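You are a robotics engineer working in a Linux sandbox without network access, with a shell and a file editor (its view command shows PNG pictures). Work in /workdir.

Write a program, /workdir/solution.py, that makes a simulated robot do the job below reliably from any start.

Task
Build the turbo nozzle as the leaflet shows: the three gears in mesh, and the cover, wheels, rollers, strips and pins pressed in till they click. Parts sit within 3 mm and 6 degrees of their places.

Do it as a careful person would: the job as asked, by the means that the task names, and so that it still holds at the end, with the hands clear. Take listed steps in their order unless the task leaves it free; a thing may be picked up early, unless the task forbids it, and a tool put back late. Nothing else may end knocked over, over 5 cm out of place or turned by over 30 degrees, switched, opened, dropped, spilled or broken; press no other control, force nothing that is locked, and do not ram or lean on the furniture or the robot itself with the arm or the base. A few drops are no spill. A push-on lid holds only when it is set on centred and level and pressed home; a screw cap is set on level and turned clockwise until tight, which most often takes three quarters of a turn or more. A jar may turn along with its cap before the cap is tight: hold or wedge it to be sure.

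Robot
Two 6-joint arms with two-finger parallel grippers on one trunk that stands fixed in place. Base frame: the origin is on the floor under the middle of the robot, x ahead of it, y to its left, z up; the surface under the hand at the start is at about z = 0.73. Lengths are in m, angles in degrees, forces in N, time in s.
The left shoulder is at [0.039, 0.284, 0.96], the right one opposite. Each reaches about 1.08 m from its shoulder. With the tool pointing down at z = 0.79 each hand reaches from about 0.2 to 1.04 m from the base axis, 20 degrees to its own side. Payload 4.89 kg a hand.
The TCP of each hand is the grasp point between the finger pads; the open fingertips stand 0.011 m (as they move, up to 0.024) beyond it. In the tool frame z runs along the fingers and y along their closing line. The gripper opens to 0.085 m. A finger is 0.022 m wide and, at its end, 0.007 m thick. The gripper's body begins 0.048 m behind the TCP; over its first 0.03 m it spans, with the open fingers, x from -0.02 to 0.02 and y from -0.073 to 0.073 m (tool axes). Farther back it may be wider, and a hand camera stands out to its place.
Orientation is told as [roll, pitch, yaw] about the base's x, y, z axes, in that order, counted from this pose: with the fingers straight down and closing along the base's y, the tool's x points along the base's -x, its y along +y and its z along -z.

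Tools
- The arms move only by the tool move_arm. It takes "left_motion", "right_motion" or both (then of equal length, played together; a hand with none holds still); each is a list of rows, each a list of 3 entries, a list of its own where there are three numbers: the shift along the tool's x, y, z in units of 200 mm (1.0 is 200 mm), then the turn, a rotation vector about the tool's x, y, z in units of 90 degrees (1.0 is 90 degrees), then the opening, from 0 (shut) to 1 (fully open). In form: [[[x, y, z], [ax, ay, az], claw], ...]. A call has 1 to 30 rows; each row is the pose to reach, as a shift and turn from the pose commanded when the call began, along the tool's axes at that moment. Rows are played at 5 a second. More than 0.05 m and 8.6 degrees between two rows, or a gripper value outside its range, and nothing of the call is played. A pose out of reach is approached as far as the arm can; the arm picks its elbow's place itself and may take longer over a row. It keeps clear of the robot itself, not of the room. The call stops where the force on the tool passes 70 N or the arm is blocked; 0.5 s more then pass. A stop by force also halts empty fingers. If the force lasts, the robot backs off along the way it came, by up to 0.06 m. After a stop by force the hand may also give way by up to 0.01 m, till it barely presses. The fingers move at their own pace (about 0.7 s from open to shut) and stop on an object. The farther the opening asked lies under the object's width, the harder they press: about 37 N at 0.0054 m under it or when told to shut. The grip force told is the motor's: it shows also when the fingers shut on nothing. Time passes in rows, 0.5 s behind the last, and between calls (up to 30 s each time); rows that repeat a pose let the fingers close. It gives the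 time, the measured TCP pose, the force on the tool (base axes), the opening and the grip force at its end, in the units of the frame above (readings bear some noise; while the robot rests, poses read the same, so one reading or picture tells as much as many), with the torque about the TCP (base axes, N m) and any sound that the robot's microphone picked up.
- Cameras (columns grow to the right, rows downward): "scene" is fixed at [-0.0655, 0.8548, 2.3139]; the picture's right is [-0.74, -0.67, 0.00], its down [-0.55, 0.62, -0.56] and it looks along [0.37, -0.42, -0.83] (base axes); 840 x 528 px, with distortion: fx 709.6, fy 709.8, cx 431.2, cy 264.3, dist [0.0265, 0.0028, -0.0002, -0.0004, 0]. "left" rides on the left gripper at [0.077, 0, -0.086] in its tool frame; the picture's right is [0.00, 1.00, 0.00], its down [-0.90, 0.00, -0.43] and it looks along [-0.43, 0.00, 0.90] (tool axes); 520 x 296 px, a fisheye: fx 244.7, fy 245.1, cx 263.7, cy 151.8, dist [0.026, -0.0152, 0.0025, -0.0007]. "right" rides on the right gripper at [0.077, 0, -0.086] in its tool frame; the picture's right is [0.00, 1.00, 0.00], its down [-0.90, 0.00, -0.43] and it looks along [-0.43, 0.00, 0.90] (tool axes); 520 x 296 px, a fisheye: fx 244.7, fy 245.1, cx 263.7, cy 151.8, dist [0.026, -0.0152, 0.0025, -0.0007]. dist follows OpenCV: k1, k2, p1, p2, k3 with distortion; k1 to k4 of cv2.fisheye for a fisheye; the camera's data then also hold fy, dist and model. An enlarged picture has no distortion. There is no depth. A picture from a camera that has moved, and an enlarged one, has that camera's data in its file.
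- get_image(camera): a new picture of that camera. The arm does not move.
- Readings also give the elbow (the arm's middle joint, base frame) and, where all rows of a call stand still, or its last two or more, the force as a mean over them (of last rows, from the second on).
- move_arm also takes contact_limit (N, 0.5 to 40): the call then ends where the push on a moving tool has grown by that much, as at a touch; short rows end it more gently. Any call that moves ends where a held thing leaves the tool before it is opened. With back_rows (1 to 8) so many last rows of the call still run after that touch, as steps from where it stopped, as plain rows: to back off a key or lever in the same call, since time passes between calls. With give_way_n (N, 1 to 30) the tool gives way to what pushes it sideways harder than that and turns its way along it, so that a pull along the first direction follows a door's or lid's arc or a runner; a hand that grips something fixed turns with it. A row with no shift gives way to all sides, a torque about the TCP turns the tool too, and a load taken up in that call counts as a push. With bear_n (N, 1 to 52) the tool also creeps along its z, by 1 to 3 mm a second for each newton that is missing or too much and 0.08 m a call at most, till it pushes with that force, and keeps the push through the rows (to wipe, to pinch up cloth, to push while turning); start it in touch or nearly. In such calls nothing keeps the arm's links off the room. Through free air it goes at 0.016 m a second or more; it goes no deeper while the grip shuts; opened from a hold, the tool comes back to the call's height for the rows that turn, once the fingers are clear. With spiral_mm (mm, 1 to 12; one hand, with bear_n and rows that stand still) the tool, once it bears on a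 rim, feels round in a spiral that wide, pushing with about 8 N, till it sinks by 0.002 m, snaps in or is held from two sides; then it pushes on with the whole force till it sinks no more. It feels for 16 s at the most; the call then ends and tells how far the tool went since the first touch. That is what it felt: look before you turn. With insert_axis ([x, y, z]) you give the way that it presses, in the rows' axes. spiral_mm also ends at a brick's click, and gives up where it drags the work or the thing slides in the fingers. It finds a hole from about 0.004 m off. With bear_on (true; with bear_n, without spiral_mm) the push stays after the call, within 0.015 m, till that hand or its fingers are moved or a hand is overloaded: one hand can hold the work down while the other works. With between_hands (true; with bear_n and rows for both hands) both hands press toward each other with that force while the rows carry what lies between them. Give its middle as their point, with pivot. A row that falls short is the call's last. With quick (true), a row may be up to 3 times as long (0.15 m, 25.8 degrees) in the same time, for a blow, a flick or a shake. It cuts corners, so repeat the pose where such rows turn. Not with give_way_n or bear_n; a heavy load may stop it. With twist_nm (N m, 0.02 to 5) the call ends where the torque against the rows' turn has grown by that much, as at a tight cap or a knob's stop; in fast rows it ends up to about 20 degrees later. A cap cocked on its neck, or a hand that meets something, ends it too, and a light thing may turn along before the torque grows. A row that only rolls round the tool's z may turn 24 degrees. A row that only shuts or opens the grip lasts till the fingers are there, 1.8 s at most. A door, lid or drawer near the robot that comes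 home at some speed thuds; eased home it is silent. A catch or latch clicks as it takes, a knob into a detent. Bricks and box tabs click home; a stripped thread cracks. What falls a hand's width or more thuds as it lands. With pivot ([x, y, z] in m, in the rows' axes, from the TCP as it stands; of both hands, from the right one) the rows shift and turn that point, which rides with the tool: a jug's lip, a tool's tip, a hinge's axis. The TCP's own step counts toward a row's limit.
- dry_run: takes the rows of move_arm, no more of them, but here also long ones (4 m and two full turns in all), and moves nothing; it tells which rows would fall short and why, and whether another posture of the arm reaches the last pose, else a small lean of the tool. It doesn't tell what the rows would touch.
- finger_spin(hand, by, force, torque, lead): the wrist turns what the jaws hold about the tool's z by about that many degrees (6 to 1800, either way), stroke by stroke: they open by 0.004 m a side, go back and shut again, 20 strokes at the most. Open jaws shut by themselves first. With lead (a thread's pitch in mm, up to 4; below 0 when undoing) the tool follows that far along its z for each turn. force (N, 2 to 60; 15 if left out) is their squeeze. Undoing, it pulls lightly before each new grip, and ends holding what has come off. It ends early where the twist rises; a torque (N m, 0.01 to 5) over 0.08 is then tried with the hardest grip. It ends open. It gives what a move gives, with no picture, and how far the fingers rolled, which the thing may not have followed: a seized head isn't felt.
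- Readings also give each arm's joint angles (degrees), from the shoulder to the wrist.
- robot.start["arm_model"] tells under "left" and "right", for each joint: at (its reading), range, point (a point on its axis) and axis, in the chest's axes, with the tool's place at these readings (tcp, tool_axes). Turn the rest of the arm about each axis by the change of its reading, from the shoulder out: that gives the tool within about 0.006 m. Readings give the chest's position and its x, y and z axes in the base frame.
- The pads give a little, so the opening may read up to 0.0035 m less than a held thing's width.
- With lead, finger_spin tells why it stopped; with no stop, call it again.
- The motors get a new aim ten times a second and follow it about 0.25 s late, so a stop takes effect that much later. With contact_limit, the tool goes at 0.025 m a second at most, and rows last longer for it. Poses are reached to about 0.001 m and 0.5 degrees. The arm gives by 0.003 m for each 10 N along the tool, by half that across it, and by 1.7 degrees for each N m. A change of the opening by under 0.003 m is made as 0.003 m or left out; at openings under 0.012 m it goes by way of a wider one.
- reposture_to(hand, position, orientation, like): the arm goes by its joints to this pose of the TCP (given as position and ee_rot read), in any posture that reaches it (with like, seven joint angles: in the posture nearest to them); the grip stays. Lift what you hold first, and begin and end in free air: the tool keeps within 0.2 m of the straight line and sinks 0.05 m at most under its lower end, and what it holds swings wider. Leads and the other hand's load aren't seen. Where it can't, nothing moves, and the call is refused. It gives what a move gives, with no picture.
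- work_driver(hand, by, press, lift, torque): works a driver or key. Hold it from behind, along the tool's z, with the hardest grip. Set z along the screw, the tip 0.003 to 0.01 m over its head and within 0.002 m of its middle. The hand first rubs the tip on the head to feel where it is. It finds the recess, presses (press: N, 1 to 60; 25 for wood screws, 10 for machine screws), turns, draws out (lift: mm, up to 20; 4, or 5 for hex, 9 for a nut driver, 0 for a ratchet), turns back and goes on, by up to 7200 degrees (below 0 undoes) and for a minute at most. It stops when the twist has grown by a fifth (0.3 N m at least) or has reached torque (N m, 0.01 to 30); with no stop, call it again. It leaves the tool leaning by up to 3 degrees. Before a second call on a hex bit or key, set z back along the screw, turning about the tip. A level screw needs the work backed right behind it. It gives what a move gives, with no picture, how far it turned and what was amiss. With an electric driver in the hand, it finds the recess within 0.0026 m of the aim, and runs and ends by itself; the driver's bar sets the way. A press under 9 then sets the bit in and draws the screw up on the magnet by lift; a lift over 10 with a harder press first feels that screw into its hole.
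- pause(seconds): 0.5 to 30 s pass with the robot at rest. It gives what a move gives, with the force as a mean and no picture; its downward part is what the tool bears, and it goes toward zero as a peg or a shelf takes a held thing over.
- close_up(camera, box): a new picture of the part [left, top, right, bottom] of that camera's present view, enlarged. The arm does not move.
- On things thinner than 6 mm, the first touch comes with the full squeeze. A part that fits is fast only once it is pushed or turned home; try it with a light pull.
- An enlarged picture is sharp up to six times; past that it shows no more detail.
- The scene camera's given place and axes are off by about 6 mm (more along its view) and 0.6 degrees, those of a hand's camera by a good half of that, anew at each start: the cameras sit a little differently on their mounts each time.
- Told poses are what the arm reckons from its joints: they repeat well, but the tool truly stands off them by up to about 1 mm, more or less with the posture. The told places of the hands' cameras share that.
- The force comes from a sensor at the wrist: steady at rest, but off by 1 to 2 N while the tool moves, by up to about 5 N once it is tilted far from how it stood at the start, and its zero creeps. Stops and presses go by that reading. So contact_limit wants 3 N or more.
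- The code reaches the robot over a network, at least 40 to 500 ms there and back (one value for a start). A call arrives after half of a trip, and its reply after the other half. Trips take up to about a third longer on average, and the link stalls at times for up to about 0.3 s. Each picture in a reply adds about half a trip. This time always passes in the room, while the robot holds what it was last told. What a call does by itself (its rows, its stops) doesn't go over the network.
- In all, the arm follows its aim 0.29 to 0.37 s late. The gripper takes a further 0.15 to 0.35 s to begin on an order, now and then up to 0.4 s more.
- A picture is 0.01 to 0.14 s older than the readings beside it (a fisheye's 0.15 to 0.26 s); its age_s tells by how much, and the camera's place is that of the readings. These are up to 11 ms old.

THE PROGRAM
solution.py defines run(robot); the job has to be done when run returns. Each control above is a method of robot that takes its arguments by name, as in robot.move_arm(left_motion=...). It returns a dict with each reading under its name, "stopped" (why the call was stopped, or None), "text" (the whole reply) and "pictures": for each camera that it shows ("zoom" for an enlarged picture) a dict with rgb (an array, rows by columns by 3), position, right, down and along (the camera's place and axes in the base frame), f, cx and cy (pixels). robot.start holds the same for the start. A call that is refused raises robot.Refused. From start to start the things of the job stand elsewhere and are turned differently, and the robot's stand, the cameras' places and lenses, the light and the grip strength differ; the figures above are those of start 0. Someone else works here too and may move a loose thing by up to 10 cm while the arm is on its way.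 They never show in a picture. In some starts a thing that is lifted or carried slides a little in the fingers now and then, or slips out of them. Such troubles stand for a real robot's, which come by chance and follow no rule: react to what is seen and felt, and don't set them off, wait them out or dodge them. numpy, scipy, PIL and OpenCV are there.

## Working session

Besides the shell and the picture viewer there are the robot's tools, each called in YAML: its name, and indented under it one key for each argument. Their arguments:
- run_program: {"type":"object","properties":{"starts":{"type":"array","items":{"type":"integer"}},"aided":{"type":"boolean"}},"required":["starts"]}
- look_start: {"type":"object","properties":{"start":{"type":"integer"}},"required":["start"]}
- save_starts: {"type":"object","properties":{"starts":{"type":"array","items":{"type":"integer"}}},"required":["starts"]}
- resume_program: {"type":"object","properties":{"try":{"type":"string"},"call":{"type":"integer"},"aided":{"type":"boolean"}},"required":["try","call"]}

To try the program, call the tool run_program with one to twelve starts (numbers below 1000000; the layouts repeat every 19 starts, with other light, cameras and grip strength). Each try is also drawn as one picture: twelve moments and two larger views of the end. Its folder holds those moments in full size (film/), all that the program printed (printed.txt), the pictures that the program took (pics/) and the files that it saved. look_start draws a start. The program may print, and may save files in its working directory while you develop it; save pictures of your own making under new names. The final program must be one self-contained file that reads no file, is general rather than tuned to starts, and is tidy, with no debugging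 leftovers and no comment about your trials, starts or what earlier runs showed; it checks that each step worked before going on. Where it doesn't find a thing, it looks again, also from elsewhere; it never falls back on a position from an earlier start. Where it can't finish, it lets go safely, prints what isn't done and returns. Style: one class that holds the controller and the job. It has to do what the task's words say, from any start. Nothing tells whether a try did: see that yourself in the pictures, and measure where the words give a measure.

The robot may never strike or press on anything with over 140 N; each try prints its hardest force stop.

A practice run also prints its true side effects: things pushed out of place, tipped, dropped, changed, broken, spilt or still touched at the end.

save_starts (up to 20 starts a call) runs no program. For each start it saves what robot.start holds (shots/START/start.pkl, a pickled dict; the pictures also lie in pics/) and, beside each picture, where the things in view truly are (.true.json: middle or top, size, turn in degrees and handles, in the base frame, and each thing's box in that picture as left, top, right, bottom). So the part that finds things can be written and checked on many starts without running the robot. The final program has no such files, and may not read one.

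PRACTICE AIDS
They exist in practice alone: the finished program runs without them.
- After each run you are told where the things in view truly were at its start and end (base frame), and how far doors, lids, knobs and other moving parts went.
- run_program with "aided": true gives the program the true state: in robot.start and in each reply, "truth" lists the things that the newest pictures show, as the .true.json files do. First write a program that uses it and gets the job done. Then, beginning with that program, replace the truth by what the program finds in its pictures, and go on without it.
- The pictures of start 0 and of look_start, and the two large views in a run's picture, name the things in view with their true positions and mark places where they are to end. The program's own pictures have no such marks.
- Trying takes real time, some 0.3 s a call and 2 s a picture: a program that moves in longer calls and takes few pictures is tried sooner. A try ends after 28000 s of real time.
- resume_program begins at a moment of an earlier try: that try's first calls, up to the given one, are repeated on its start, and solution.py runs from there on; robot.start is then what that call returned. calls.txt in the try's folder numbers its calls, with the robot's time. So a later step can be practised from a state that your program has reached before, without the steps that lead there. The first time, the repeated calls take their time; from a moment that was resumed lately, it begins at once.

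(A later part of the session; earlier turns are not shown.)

View /tmp/o.png

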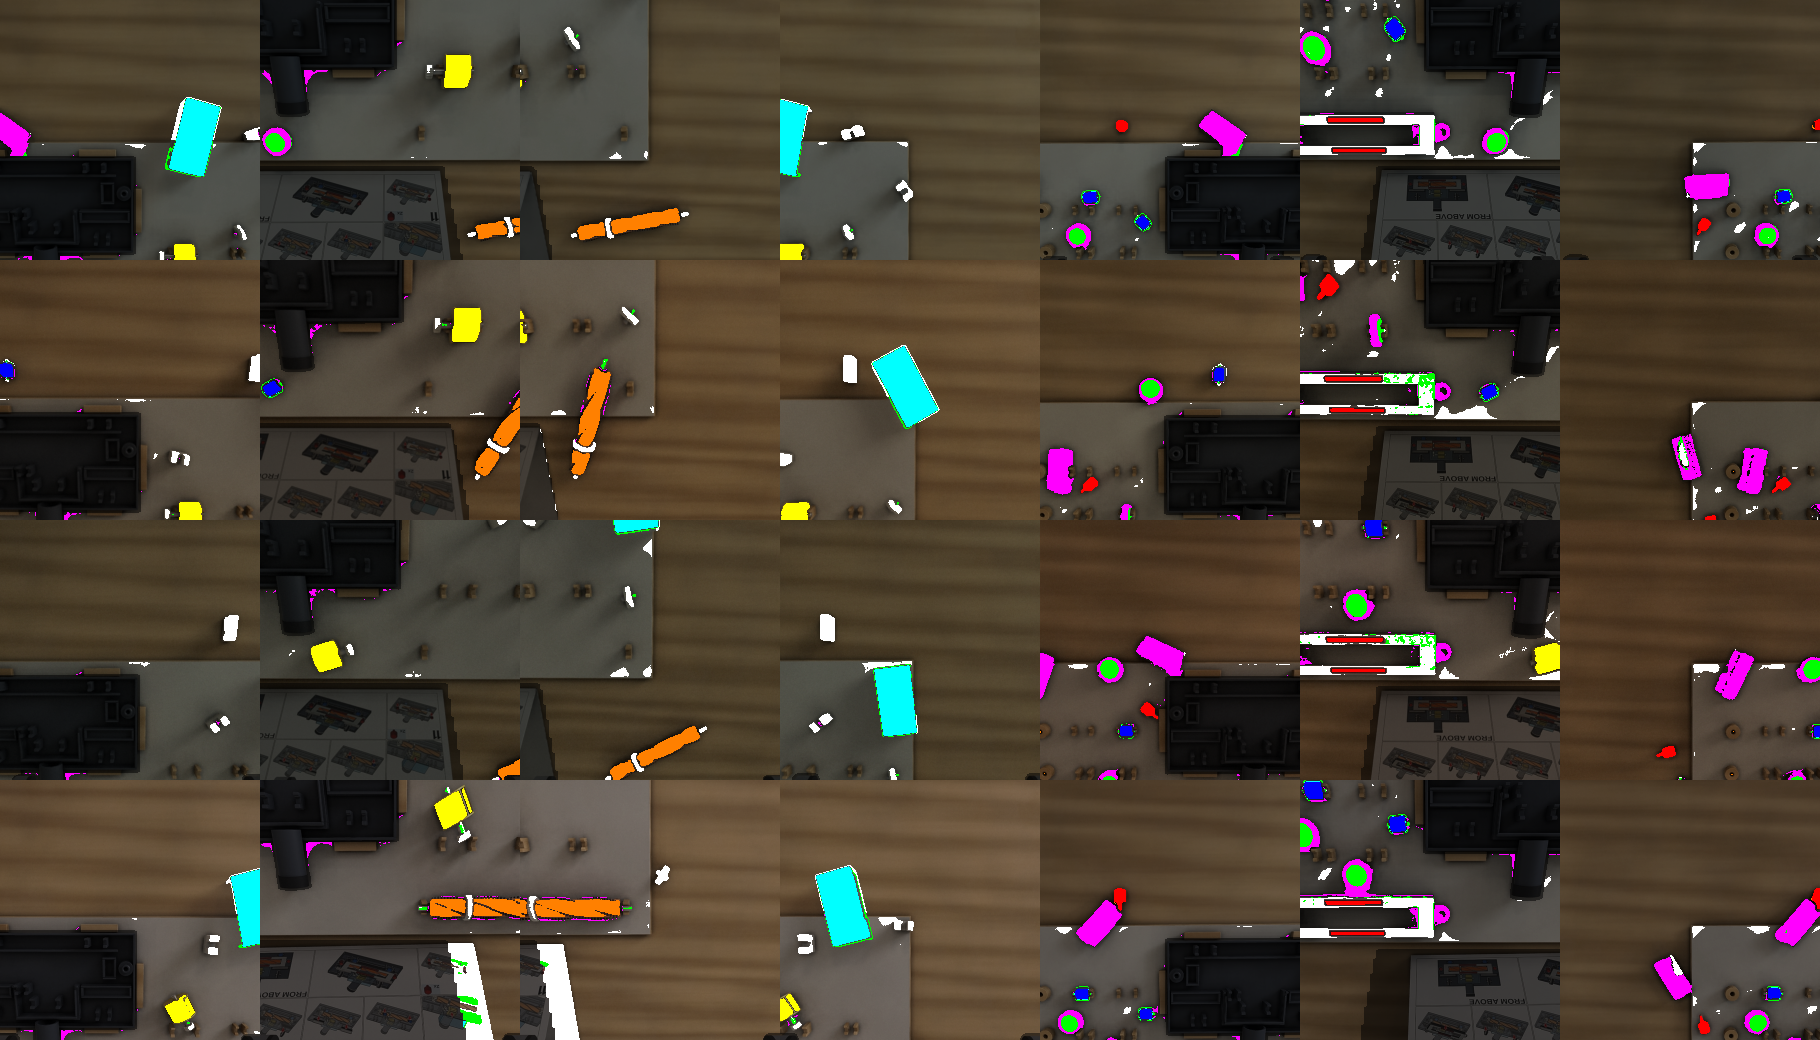

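```bash
cd /workdir; ls; ls dev; wc -l dev/*.py; cat dev/a_geo.py
```

```text
dev
pics
runs
shots
solution.py
start0
a_geo.py
b_models.py
b_parts.py
base.py
c_vis.py
cal.pkl
cal.py
collect.py
collect2.py
d_kin.py
devctl.py
devtools.py
e_find.py
fixL.pkl
h.pkl
hmodel.py
lib.py
mont.py
pfit.py
pmodel.py
t1.py
t2.py
t3.py
t4.py
t5.py
t6.py
t7.py
t8.py
tri.py
truth.json
  189 dev/a_geo.py
   97 dev/b_models.py
   44 dev/b_parts.py
   44 dev/base.py
  156 dev/c_vis.py
   12 dev/cal.py
   76 dev/collect.py
   34 dev/collect2.py
   53 dev/d_kin.py
   55 dev/devctl.py
   24 dev/devtools.py
  192 dev/e_find.py
   36 dev/hmodel.py
   41 dev/lib.py
   20 dev/mont.py
   49 dev/pfit.py
   26 dev/pmodel.py
   12 dev/t1.py
   15 dev/t2.py
   23 dev/t3.py
   30 dev/t4.py
   35 dev/t5.py
   60 dev/t6.py
   45 dev/t7.py
   21 dev/t8.py
   51 dev/tri.py
 1440 total
from functools import lru_cache
from types import SimpleNamespace as Record

import cv2
import numpy as np
from scipy.optimize import least_squares
from scipy.spatial import ConvexHull, cKDTree
from scipy.spatial.transform import Rotation

X, Y, Z = np.eye(3)


# ---------------------------------------------------------------- poses (4 x 4, mm, degrees)

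def unit(v):
    return v / np.maximum(np.linalg.norm(v, axis=-1, keepdims=True), 1e-9)


def pose(rotation=None, position=(0, 0, 0)):
    T = np.eye(4)
    if rotation is not None:
        T[:3, :3] = rotation
    T[:3, 3] = position
    return T


def spin(axis, degrees):
    return cv2.Rodrigues(np.asarray(axis, float) * np.radians(degrees))[0]


def turn(axis, degrees):
    return pose(spin(axis, degrees))


def shift(*offset):
    return pose(None, np.ravel(offset))


def inverse(T):
    return pose(T[:3, :3].T, -T[:3, :3].T @ T[:3, 3])


def carry(T, points):
    return points @ T[:3, :3].T + T[:3, 3]


def rotvec(R):
    return Rotation.from_matrix(R[:3, :3]).as_rotvec(degrees=True)


def nudged(T, step):
    """T shifted by step[:3] and turned about its own origin by the rotation vector step[3:]."""
    return pose(spin(step[3:], 1) @ T[:3, :3], T[:3, 3] + step[:3])


def difference(A, B):
    """The step that takes pose A to pose B."""
    return np.r_[B[:3, 3] - A[:3, 3], rotvec(B[:3, :3] @ A[:3, :3].T)]


def angle_between(a, b):
    return np.degrees(np.arccos(np.clip(np.dot(unit(a), unit(b)), -1, 1)))


# ---------------------------------------------------------------- shapes built from convex solids

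def along(axis, s, u, v):
    """Points from a coordinate s on an axis and coordinates u, v on the two other axes."""
    columns = list(np.broadcast_arrays(u, v, s))
    columns.insert(axis, columns.pop())
    return np.stack(columns, -1).astype(float)


def prism(axis, outline, low, high):
    outline = np.array(outline, float)
    bottom, top = (along(axis, s, *outline.T) for s in (low, high))
    sides = np.roll(outline, -1, 0) - outline
    normals = unit(along(axis, 0, sides[:, 1], -sides[:, 0]))
    normals *= np.sign(np.sum(normals * (bottom - bottom.mean(0)), 1))[:, None]
    normals = np.vstack([normals, -np.eye(3)[axis], np.eye(3)[axis]])
    corners = np.vstack([bottom, top])
    lines = [*zip(bottom, np.roll(bottom, -1, 0)), *zip(top, np.roll(top, -1, 0)), *zip(bottom, top)]
    return Record(normals=normals, offsets=(corners @ normals.T).max(0), corners=corners, lines=lines, profile=None)


def box(x, y, z):
    return prism(2, [(x[0], y[0]), (x[1], y[0]), (x[1], y[1]), (x[0], y[1])], min(z), max(z))


def lathe(axis, profile, centre=(0, 0), bores=()):
    """A turned solid; profile and bores list (place along the axis, radius)."""
    profile = np.array(profile, float)
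    angles = np.arange(16) * np.pi / 8
    corners = np.vstack([along(axis, s, centre[0] + r * np.cos(angles), centre[1] + r * np.sin(angles))
                         for s, r in profile])
    slopes = np.diff(profile[:, 1]) / np.diff(profile[:, 0])
    facets = [unit(along(axis, -k, np.cos(angles + np.pi / 16), np.sin(angles + np.pi / 16))) for k in slopes]
    normals = np.vstack(facets + [-np.eye(3)[axis], np.eye(3)[axis]])
    return Record(normals=normals, offsets=(corners @ normals.T).max(0), corners=corners, lines=[],
                  profile=profile, slopes=slopes, axis=axis, centre=np.array(centre, float), bores=bores)


def hull(corners):
    corners = np.array(corners, float)
    faces = np.unique(ConvexHull(corners).equations.round(6), axis=0)
    return Record(normals=faces[:, :3], offsets=-faces[:, 3], corners=corners, lines=[], profile=None)


def depth_outside(solid, points):
    """Roughly how far points lie outside a solid (negative inside)."""
    if solid.profile is None:
        return (points @ solid.normals.T - solid.offsets).max(-1)
    s, ends = points[..., solid.axis], solid.profile[[0, -1], 0]
    radius = np.linalg.norm(np.delete(points, solid.axis, -1) - solid.centre, axis=-1)
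    return np.maximum(radius - np.interp(s, *solid.profile.T), np.maximum(ends[0] - s, s - ends[1]))


def spaced(length, step):
    count = max(1, int(length / step + 0.5))
    return (np.arange(count) + 0.5) / count


def circle(solid, s, radius, step):
    a = spaced(max(2 * np.pi * radius, 10 * step), step) * 2 * np.pi
    return (along(solid.axis, s, solid.centre[0] + radius * np.cos(a), solid.centre[1] + radius * np.sin(a)),
            along(solid.axis, 0, -np.sin(a), np.cos(a)))


def shape(solids, step=2.0):
    """A union of solids with points and tangents along its creases, ready for matching to pictures."""
    edges, marks = [], []
    for solid in solids:
        for a, b in solid.lines:
            t = spaced(np.linalg.norm(b - a), step)[:, None]
            edges.append((a + t * (b - a), unit(b - a) + 0 * t))
        if solid.profile is not None:
            edges += [circle(solid, s, r, step) for s, r in solid.profile]
            marks += [circle(solid, s, r, step) for s, r in solid.bores]
    points, tangents = (np.vstack(a) for a in zip(*edges))
    u = unit(np.cross(tangents, [0.31, 0.53, 0.79]))
    v = np.cross(tangents, u)
    a = np.arange(16)[:, None, None] * np.pi / 8
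    probes = points + 0.1 * (np.cos(a) * u + np.sin(a) * v)
    filled = np.zeros(probes.shape[:2], bool)
    for solid in solids:
        near = depth_outside(solid, points) < 0.2
        filled[:, near] |= depth_outside(solid, probes[:, near]) < 1e-6
    crease = ~np.isin(filled.sum(0), (8, 16))
    for first, second in cKDTree(np.c_[points, np.abs(tangents)]).query_pairs(0.05):
        crease[max(first, second)] = False
    points, tangents = (np.vstack(a) for a in zip((points[crease], tangents[crease]), *marks))
    return Record(solids=solids, step=step, points=points, tangents=tangents,
                  corners=np.vstack([s.corners for s in solids]),
                  normals=np.vstack([s.normals for s in solids]).astype(np.float32),
                  offsets=np.concatenate([s.offsets for s in solids]).astype(np.float32),
                  starts=np.cumsum([0] + [len(s.offsets) for s in solids[:-1]]))


def contours(model, eye):
    """Points and tangents of all lines of a shape that may show from an eye in its own frame."""
    found = [(model.points, model.tangents)]
    for solid in model.solids:
        if solid.profile is None:
            continue
        across = np.delete(eye, solid.axis) - solid.centre
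        for (s0, r0), (s1, r1), slope in zip(solid.profile, solid.profile[1:], solid.slopes):
            cosine = (r0 + slope * (eye[solid.axis] - s0)) / max(np.hypot(*across), 1e-6)
            if abs(cosine) < 1 and s1 - s0 > 0.9 * model.step:
                t = spaced(s1 - s0, model.step)
                for side in (-1, 1):
                    a = np.arctan2(across[1], across[0]) + side * np.arccos(cosine)
                    r = r0 + t * (r1 - r0)
                    found.append((along(solid.axis, s0 + t * (s1 - s0), solid.centre[0] + r * np.cos(a),
                                        solid.centre[1] + r * np.sin(a)),
                                  unit(along(solid.axis, 1 + 0 * t, slope * np.cos(a), slope * np.sin(a)))))
    return tuple(np.vstack(a) for a in zip(*found))


def hidden(model, points, eye, margin=-0.1):
    """Which points the shape (grown by a margin) hides from an eye; all in the shape's frame."""
    room = model.offsets + np.float32(margin) - model.normals @ eye.astype(np.float32)
    result = np.zeros(len(points), bool)
    for i in range(0, len(points), 500):
        rate = model.normals @ (points[i:i + 500] - eye).T.astype(np.float32)
        reach = room[:, None] / np.where(np.abs(rate) < 1e-6, np.float32(1e-6), rate)
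        enters = np.maximum.reduceat(np.where(rate <= -1e-6, reach, 0), model.starts)
        leaves = np.minimum.reduceat(np.where(rate > -1e-6, reach, 1), model.starts)
        result[i:i + 500] = (enters < np.minimum(leaves, 1)).any(0)
    return result
```

```bash
cd /workdir; cat dev/b_models.py dev/b_parts.py
```

```text
# ---------------------------------------------------------------- the gripper (tool frame)

def fingertip(opening):
    """How far the fingertips stand beyond the TCP."""
    return np.sqrt(57.5 ** 2 - (opening / 2 - 5.7) ** 2) - 33


def pad_solids(opening):
    """The two finger pads as they look: a rubber facing on a metal plate."""
    t, g = fingertip(opening), opening / 2
    solids = []
    for half, inner, outer in ((10.85, 0, 1.5), (11, 1.5, 6.6)):
        outline = [(half, t - 37.4), (half, t - 5), (half - 0.9, t - 2.1), (half - 5, t)]
        outline += [(-x, z) for x, z in outline[::-1]]
        solids += [prism(1, outline, s * (g + inner), s * (g + outer)) for s in (-1, 1)]
    return solids


@lru_cache(maxsize=None)
def linkage_solids(opening):
    """The gripper without its pads; the first two solids belong to the finger on the -y side."""
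    t, g = fingertip(opening), opening / 2
    follower = [(7.5, g + 6.6, t - 5.5), (7.5, g + 11.5, t - 5.5), (7.5, g + 13.5, t - 9), (8, g + 30, t - 42),
                (14, g + 1, t - 37.6), (14, g + 15, t - 37.6), (14, g + 1, t - 52), (8, g + 30, t - 52)]
    link = [(14, g + 1, t - 50), (8, g + 30, t - 50), (20, 5, -60), (20, 5, -86), (20, 24, -86), (8, 65, -60),
            (8, 65, -86)]
    fingers = [hull([(k * x, s * y, z) for x, y, z in corners for k in (-1, 1)])
               for s in (-1, 1) for corners in (follower, link)]
    camera = hull([(x, y, z) for x, z in ((88, -84), (102, -108), (76, -122), (62, -96), (36, -112), (36, -130))
                   for y in (-17, 17)])
    return fingers + [box((-16, 16), (-40, 40), (-106, -53)), box((-57, -32), (-18, 18), (-126, -87)), camera,
                      box((-39, 39), (-39, 39), (-160, -104)), box((-48, 48), (-48, 48), (-300, -160))]


# ---------------------------------------------------------------- the nozzle
# The housing's frame lies on its underside below the brush's axis, with x toward the tube.
# A part's frame has the housing's axes once the part is built in.

def fork(x, y, half, gap, seat, top, thick=5.0, base=3.0, bevel=1.5):
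    y = (y - thick / 2, y + thick / 2)
    prongs = [prism(1, [(x + s * gap, base), (x + s * half, base), (x + s * half, top), (x + s * (gap + bevel), top),
                        (x + s * gap, top - 1.5 * bevel)], *y) for s in (-1, 1)]
    return prongs + [box((x - gap, x + gap), y, (base, seat))]


def pocket(x, y, half_x, half_y, top):
    def wall(middle, half, s):
        return [(middle + s * half, 3), (middle + s * (half + 3), 3), (middle + s * (half + 3), top),
                (middle + s * (half + 0.9), top), (middle + s * half, top - 1.35)]
    return [prism(1, wall(x, half_x, s), y - half_y - 3, y + half_y + 3) for s in (-1, 1)] + \
           [prism(0, wall(y, half_y, s), x - half_x - 0.9, x + half_x + 0.9) for s in (-1, 1)]


def rod(radius, low, high, bevel=0.6, bores=()):
    return lathe(1, [(low, radius - bevel), (low + bevel, radius), (high - bevel, radius), (high, radius - bevel)],
                 bores=bores)


def disc(radius, low, high):
    return lathe(1, [(low, radius), (high, radius)])


def housing_solids():
    solids = [box((-52, 94), (-136, 136), (0, 3)), box((-52, -49), (-136, 136), (3, 16.7)),
              box((91, 94), (-136, 136), (3, 16.7)), box((-28, -25), (-110, 110), (3, 16.7)),
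              box((74.2, 81.1), (-50, 50), (3, 16.5)), box((74.2, 76.8), (-46.6, 46.6), (16.5, 22.3)),
              lathe(0, [(81.8, 17.4), (134, 17.4)], (0, 23.1)), lathe(0, [(134, 18.3), (148.4, 18.3)], (0, 23.1))]
    for s in (-1, 1):
        solids += [box((-49, 91), (s * 133, s * 136), (3, 16.7)), lathe(2, [(3, 11), (16.7, 11)], (0, s * 122)),
                   lathe(2, [(16.7, 6.6), (20.7, 6.6)], (0, s * 122), bores=[(20.7, 3.2)]),
                   box((25.6, 74.2), (s * 43.1, s * 50), (3, 16.5)), box((32.2, 74.2), (s * 44, s * 46.6), (16.5, 22.3)),
                   box((25.6, 28.8), (s * 46.6, s * 50), (16.5, 21.4)),
                   box((29.6, 42.4), (s * 56.7, s * 127.3), (3, 11))]
        solids += pocket(0, s * 97, 13.3, 6.8, 15) + pocket(36, s * 92, 6.4, 35.3, 17)
        solids += fork(30.6, -34 + s * 7, 7.3, 3.3, 22, 29.5) + fork(52.1, -0.4 + s * 19.4, 7.8, 3.8, 21.5, 29.8)
        for k in (-1, 1):
            solids += fork(-39, s * 80 + k * 13, 6.3, 2.8, 32, 39) + fork(70.1, s * 88 + k * 9, 7.3, 3.3, 24, 31.4)
    return solids


TABLE_LEVEL, BOARD_X, BOARD_Y = -12.0, (-76, 222), (-400, 400)
LEAFLET_FOOT, LEAFLET_RIDGE, LEAFLET_HEIGHT, LEAFLET_HALF, WALL = 242, 339, 253, 210, 440


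def fixture_solids():
    """The wooden fences and holders on the board."""
    solids = []
    for s in (-1, 1):
        solids += [box(x, (s * 55, s * 110), (0, 7.6)) for x in ((-64.3, -52.3), (94.3, 106.3))]
        solids += [box((-5.5, 64), (s * 136.3, s * 148.3), (0, 7.6)), lathe(2, [(0, 11), (15, 11)], (64 + s * 35, -335))]
        solids += fork(179, 270 + s * 97, 9, 4.4, 15, 25, 6, 0) + fork(99, 215 + s * 19.4, 7.8, 3.8, 18.5, 27, base=0)
        solids += fork(99, 305 + s * 7, 7.3, 3.3, 12, 19.5, base=0)
        for y in (-200, -270):
            solids += fork(29, y + s * 13, 6.8, 2.8, 9.5, 16.5, base=0) + fork(99, y + s * 9, 7.3, 3.3, 18, 25.5, base=0)
    return solids


def part_kinds():
    """For each kind of part: its shape, its paints, its symmetries, the sides it can rest on and its places."""
    flat_ways = [np.eye(3), spin(X, 90), spin(Y, 90), spin(X, 180)]
    round_ways = [np.eye(3), spin(X, 90), spin(X, 65)]
    half_turn = [np.eye(3), spin(Z, 180)]

    def kind(name, solids, paints, rests, twins, places, turned=False, clicks=False, step=1.5):
        model = shape(solids, step)
        low, high = model.corners.min(0), model.corners.max(0)
        return Record(name=name, model=model, paints=paints, rests=rests, twins=twins, places=places, turned=turned,
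                      clicks=clicks, middle=(low + high) / 2, radius=np.linalg.norm(high - low) / 2)

    sole = [box((-28, -25), (-110, 110), (-12.6, 9.7))]
    for s in (-1, 1):
        sole += [box((s * 15, s * 28), (-110, 110), (9.7, 12.7)), box((-15, 15), (s * 88, s * 110), (9.7, 12.7)),
                 box((-25, 25), (s * 107, s * 110), (-12.6, 9.7)), box((25, 28), (s * 55, s * 110), (-12.6, 9.7)),
                 lathe(2, [(-12.6, 12.5), (-8.4, 12.5)], (0, s * 122), bores=[(-8.4, 7)]),
                 box((s * 17.5, s * 25.5), (-40, 40), (12.7, 13.3))]
    cover = [box((-26, 26), (-50, 50), (13.5, 16.4)), box((23.1, 26), (-50, 50), (-16.4, 13.5))]
    cover += [box((-26, 23.1), (s * 47.1, s * 50), (-16.4, 13.5)) for s in (-1, 1)]
    return [
        kind('bearing block', fork(0, 0, 13, 4.4, 1, 17, 13, -17, 1.4), ['white'], flat_ways, half_turn,
             [shift(0, s * 97, 20) for s in (1, -1)]),
        kind('idler gear', [disc(12.4, -4, 4), rod(3, -9.5, 9.5)], ['white'], round_ways, half_turn,
             [shift(30.6, -34, 25)], turned=True, step=1.2),
        kind('turbine', [disc(20, -15.6, 15.6), rod(3.5, -30, 23), disc(7.3, -38, -30)], ['yellow'],
             [np.eye(3), spin(X, 20), spin(X, 65), spin(X, -90), spin(X, -60)], [np.eye(3)], [shift(52.1, -0.3, 25)], turned=True),
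        kind('brush roll', [disc(12.2, -86.4, 86.4), disc(8, -90, 90), rod(4, -103, 103), disc(16.4, -38, -30)],
             ['orange'], [np.eye(3)], [np.eye(3)], [shift(0, 0, 25)], turned=True, step=2.5),
        kind('cover', cover, ['glass'], flat_ways + [spin(Y, -90)], [np.eye(3)], [shift(54.6, 0, 32.9)], clicks=True, step=2.5),
        kind('roller', [rod(9, -10, 10, 1.2), rod(2.5, -15.5, 15.5)], ['blue'], round_ways[:2] + [spin(X, 50)], half_turn,
             [shift(-39, s * 80, 34.6) for s in (1, -1)], turned=True, clicks=True, step=1.2),
        kind('bristle strip', [box((-5.6, 5.6), (-35, 35), (-10, 10)), box((-3, 3), (-32.8, 32.8), (10, 24))], ['black'],
             flat_ways[:3] + [spin(Y, 65), spin(Y, 115), spin(X, 18) @ spin(Y, 90), spin(X, -18) @ spin(Y, 90)], half_turn,
             [shift(36, s * 92, 21) for s in (1, -1)], clicks=True, step=2),
        kind('wheel', [rod(19, -6, 6, 1.5, bores=[(-6, 13), (6, 13)]), rod(3, -11.5, 11.5)], ['black', 'grey'],
             round_ways, half_turn, [shift(70.1, s * 88, 27) for s in (1, -1)], turned=True, clicks=True),
        kind('sole', sole, ['red', 'black', 'grey'], [np.eye(3)], [np.eye(3)], [shift(0, 0, 29.3)], step=3),
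        kind('lock pin', [lathe(1, [(-9, 8.8), (7.5, 8.8), (9, 7.4)]), lathe(1, [(-23, 1.6), (-21.1, 2.9), (-9, 2.9)])],
             ['red'], [np.eye(3), spin(X, 90), spin(X, -90), spin(X, 22), spin(X, -25)], [np.eye(3)],
             [pose(spin(X, 90), (0, s * 122, 29.9)) for s in (1, -1)], turned=True, clicks=True, step=1.2),
    ]
```

```bash
cd /workdir; cat dev/c_vis.py dev/d_kin.py
```

```text
# ---------------------------------------------------------------- matching shapes to pictures

def project(view, points):
    q = (points - view.camera[:3, 3]) @ view.camera[:3, :3]
    return view.f * q[..., :2] / np.maximum(q[..., 2:], 1.0) + view.centre


def sight_lines(view, pixels):
    pixels = np.asarray(pixels, float)
    q = np.concatenate([(pixels - view.centre) / view.f, np.ones(pixels.shape[:-1] + (1,))], -1)
    return q @ view.camera[:3, :3].T


def on_level(view, pixels, height):
    rays = sight_lines(view, pixels)
    return view.camera[:3, 3] + rays * (height - view.camera[2, 3]) / np.minimum(rays[..., 2:], -1e-3)


def in_picture(view, pixels, border=4):
    return np.all((pixels > border) & (pixels < np.array(view.rgb.shape[1::-1]) - 1 - border), -1)


def visible_lines(model, T, view):
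    """The contour points of a placed shape that the view can see, in the shape's frame."""
    eye = carry(inverse(T), view.camera[:3, 3])
    points, tangents = contours(model, eye)
    keep = in_picture(view, project(view, carry(T, points)))
    keep &= np.abs(np.sum(tangents * unit(points - eye), 1)) < 0.95
    points, tangents = points[keep], tangents[keep]
    keep = ~hidden(model, points, eye)
    points, tangents = points[keep], tangents[keep]
    for other, place, margin in view.screens:
        if other is not model:
            back = inverse(place)
            keep = ~hidden(other, carry(back @ T, points), carry(back, view.camera[:3, 3]), margin)
            points, tangents = points[keep], tangents[keep]
    return points, tangents


def drawn_lines(view, T, points, tangents):
    """Where contour points fall in the picture, and the picture's normals of their lines."""
    pixels = project(view, carry(T, points))
    ahead = unit(project(view, carry(T, points + 0.2 * tangents)) - pixels)
    return pixels, np.c_[-ahead[:, 1], ahead[:, 0]]


def edge_offsets(view, pixels, normals, reach):
    """For each point the offset along its normal to the likeliest edge, and how clear that edge is."""
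    steps = np.arange(-int(reach) - 3, int(reach) + 4)
    sideways = np.c_[normals[:, 1], -normals[:, 0]]
    line = pixels[:, None] + steps[:, None] * normals[:, None]
    samples = sum(cv2.remap(view.smooth, (line + k * sideways[:, None]).astype(np.float32), None,
                            cv2.INTER_LINEAR, borderMode=cv2.BORDER_REPLICATE) for k in (-3, -1, 1, 3)) / 4
    slope = np.linalg.norm(samples[:, 2:] - samples[:, :-2], axis=-1) / 2
    left, middle, right = slope[:, :-2], slope[:, 1:-1], slope[:, 2:]
    clear = np.clip(middle / view.grain - 1, 0, None) * (middle >= left) * (middle >= right)
    clear = clear / (clear + 2)
    best = np.argmax(clear * np.exp(-0.7 * (steps[2:-2] / reach) ** 2), 1)
    left, middle, right, clear = (a[np.arange(len(best)), best] for a in (left, middle, right, clear))
    return steps[2:-2][best] + np.clip(0.5 * (right - left) / (2 * middle - left - right + 1e-6), -0.5, 0.5), clear


def pixel_motion(view, T, points, normals):
    """How far each contour point moves along its normal for a step of the pose, in pixels."""
    world = carry(T, points)
    q = (world - view.camera[:3, 3]) @ view.camera[:3, :3]
    gain = view.f / q[:, 2:] * np.c_[normals, -np.sum(normals * q[:, :2], 1) / q[:, 2]] @ view.camera[:3, :3].T
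    return np.c_[gain, np.radians(np.cross(world - T[:3, 3], gain))]


def refine(model, T, views, reaches, slack=(10, 10, 10, 20, 20, 20), anchor=None):
    """Pull a placed shape onto the edges in the views. Reaches are search widths in mm, coarse to fine;
    slack tells how far (mm, degrees) the pose is likely to lie from the anchor."""
    anchor = T if anchor is None else anchor
    prior = np.diag(1 / np.square(slack)) if np.ndim(slack) == 1 else slack
    weight, matched, total = prior, 0.0, 0
    for reach in reaches:
        seen = [(view, *visible_lines(model, T, view)) for view in views]
        seen = [item for item in seen if len(item[1]) > 3]
        for _ in range(2):
            rows, matched, total = [], 0.0, 0
            for view, points, tangents in seen:
                scale = view.f / np.linalg.norm(carry(T, points.mean(0)) - view.camera[:3, 3])
                width = max(reach * scale, 2.0)
                pixels, normals = drawn_lines(view, T, points, tangents)
                offsets, clear = edge_offsets(view, pixels, normals, width)
                rows.append(np.c_[pixel_motion(view, T, points, normals) / width, offsets / width,
                                  clear * min(width, 4.0) ** 2 / 2])
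                matched += np.sum(clear * np.exp(-0.5 * (offsets / max(0.3 * scale, 1.2)) ** 2))
                total += len(points)
            if not rows:
                break
            rows = np.vstack(rows)
            motion, offsets, clear = rows[:, :6], rows[:, 6], rows[:, 7]
            step = np.zeros(6)
            for spread in (0.7, 0.4, 0.3):
                trust = clear / (1 + ((offsets - motion @ step) / spread) ** 2) ** 2
                weight = (motion.T * trust) @ motion + prior
                step = np.linalg.solve(weight, (motion.T * trust) @ offsets + prior @ difference(T, anchor))
            T = nudged(T, step)
    return Record(T=T, weight=weight - prior, matched=matched, total=total, share=matched / max(total, 1))


def edge_maps(view, blur):
    """How clearly an edge of each of eight directions passes near each pixel."""
    blur = round(blur * 2) / 2
    if blur not in view.maps:
        dx, dy = (cv2.Sobel(view.smooth, cv2.CV_32F, *d, scale=0.125) for d in ((1, 0), (0, 1)))
        xx, yy, xy = (np.einsum('ijk,ijk->ij', a, b) for a, b in ((dx, dx), (dy, dy), (dx, dy)))
        xx, yy, xy = (cv2.GaussianBlur(a, (0, 0), 1.0) for a in (xx, yy, xy))
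        strength = np.sqrt(np.hypot(xx - yy, 2 * xy))
        clear = np.clip(strength / view.grain - 1, 0, None)
        clear = clear / (clear + 2) * (strength > 0.8 * cv2.dilate(strength, np.ones((3, 3))))
        heading = np.arctan2(2 * xy, xx - yy)
        size = 2 * int(blur / 2) + 1
        maps = [cv2.dilate(clear * np.maximum(np.cos(heading - k * np.pi / 4), 0) ** 3, np.ones((size, size)))
                for k in range(8)]
        view.maps[blur] = np.stack([cv2.GaussianBlur(m.astype(np.float32), (0, 0), blur / 2) for m in maps])
    return view.maps[blur]


def slide_scores(view, pixels, normals, shifts, blur):
    """The edge support of drawn lines for each of some shifts in the picture."""
    maps = edge_maps(view, blur)
    bins = np.rint(np.arctan2(normals[:, 1], normals[:, 0]) * 8 / np.pi).astype(int) % 8
    height, width = maps.shape[1:]
    columns = np.clip(np.rint(pixels[:, 0]).astype(int) + shifts[:, :1], 0, width - 1)
    rows = np.clip(np.rint(pixels[:, 1]).astype(int) + shifts[:, 1:], 0, height - 1)
    return maps.ravel()[(bins * height + rows) * width + columns].sum(1)


def square_of_shifts(reach, step):
    ticks = np.rint(np.arange(-np.ceil(reach / step), np.ceil(reach / step) + 1) * step).astype(int)
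    return np.stack(np.meshgrid(ticks, ticks), -1).reshape(-1, 2)


def slide(model, T, view, reach):
    """The placed shape, moved across the view by up to reach mm to where it meets the most edges."""
    points, tangents = visible_lines(model, T, view)
    if len(points) < 4:
        return T
    every = 1 + len(points) // 700
    depth = (carry(T, points.mean(0)) - view.camera[:3, 3]) @ view.camera[:3, 2]
    step = max(1.0, reach * view.f / depth / 14)
    shifts = square_of_shifts(reach * view.f / depth, step)
    scores = slide_scores(view, *drawn_lines(view, T, points[::every], tangents[::every]), shifts, max(2.0, step))
    return shift(view.camera[:3, :2] @ shifts[np.argmax(scores)] * depth / view.f) @ T


def make_view(rgb, f, centre, camera, screens=()):
    smooth = cv2.GaussianBlur(np.sqrt(rgb.astype(np.float32) + 4) * 24, (0, 0), 0.9)
    grain = np.percentile(np.linalg.norm(smooth[::3, 2::3][:, :150] - smooth[::3, 0::3][:, :150], axis=-1), 30)
    return Record(rgb=rgb, smooth=smooth, grain=max(0.7, 0.9 * grain), f=f, centre=np.array(centre, float),
                  camera=camera, screens=list(screens), maps={})


# ---------------------------------------------------------------- the arms

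DOWN = np.diag([-1.0, 1.0, -1.0])
UPPER_ARM, FOREARM, WRIST_LINK, WRIST_OFFSET, HAND_LENGTH = 425, 392, 100, 134, 242
FULL_OPENING = 85.0


def posture(arm, T):
    """The arm's heading, wrist angles and points along its links for a tool pose, and whether it reaches it."""
    wrist = T[:3, 3] - HAND_LENGTH * T[:3, 2]
    out = wrist - arm.base
    span = max(np.hypot(out[0], out[1]), WRIST_OFFSET)
    heading = np.degrees(np.arctan2(out[1], out[0]) + arm.side * np.arcsin(WRIST_OFFSET / span))
    frame = spin(Z, heading)
    M = frame.T @ T[:3, :3] @ DOWN
    pitch, lean, roll = np.degrees([np.arctan2(M[0, 2], M[2, 2]), -np.arcsin(np.clip(M[1, 2], -1, 1)),
                                    np.arctan2(M[1, 0], M[1, 1])])
    knuckle = wrist - WRIST_LINK * frame @ spin(Y, pitch)[:, 0]
    ahead, _, above = frame.T @ (knuckle - arm.base)
    length = np.hypot(ahead, above)
    bend = (UPPER_ARM ** 2 + length ** 2 - FOREARM ** 2) / (2 * UPPER_ARM * length)
    rise = np.arctan2(above, ahead) + np.arccos(np.clip(bend, -1, 1))
    elbow = arm.base + UPPER_ARM * frame @ (np.cos(rise), 0, np.sin(rise))
    cuff = arm.base + frame @ (ahead, 0, above)
    spare = min(ahead - 200, UPPER_ARM + FOREARM - 8 - length, 4 * (70 - abs(lean)), 4 * (80 - abs(pitch)),
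                4 * (168 - abs(roll)))
    return Record(angles=np.array([heading, pitch, lean, roll]), spare=spare,
                  links=np.vstack([np.linspace(elbow, cuff, 5), knuckle, wrist, wrist + 90 * T[:3, 2]]))


def tool_rotation(angles):
    return Rotation.from_euler('Z', angles[0], degrees=True).as_matrix() @ \
        Rotation.from_euler('YXZ', angles[1:], degrees=True).as_matrix() @ DOWN


def line_of_poses(start, goal, length=4.0, angle=1.0):
    """Poses on the straight way to a goal, at most so many mm and degrees apart."""
    step = difference(start, goal)
    count = int(max(np.linalg.norm(step[:3]) / length, np.linalg.norm(step[3:]) / angle)) + 1
    return [nudged(start, step * (i + 1) / count) for i in range(count)]


def eased(poses, length=42.0, angle=7.2):
    """Rows picked from closely spaced poses so that the move starts and ends gently."""
    steps = np.array([difference(a, b) for a, b in zip(poses, poses[1:])])
    cost = np.maximum(np.linalg.norm(steps[:, :3], axis=1) / length, np.linalg.norm(steps[:, 3:], axis=1) / angle)
    done = np.r_[0, np.cumsum(cost)]
    count = int(done[-1]) + 3
    pace = np.minimum(np.minimum(np.arange(count), np.arange(count)[::-1]) + 0.8, 2.0)
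    marks = np.cumsum(pace) / pace.sum() * done[-1]
    return [poses[np.argmin(np.abs(done - mark))] for mark in marks[:-1]] + [poses[-1]]
```

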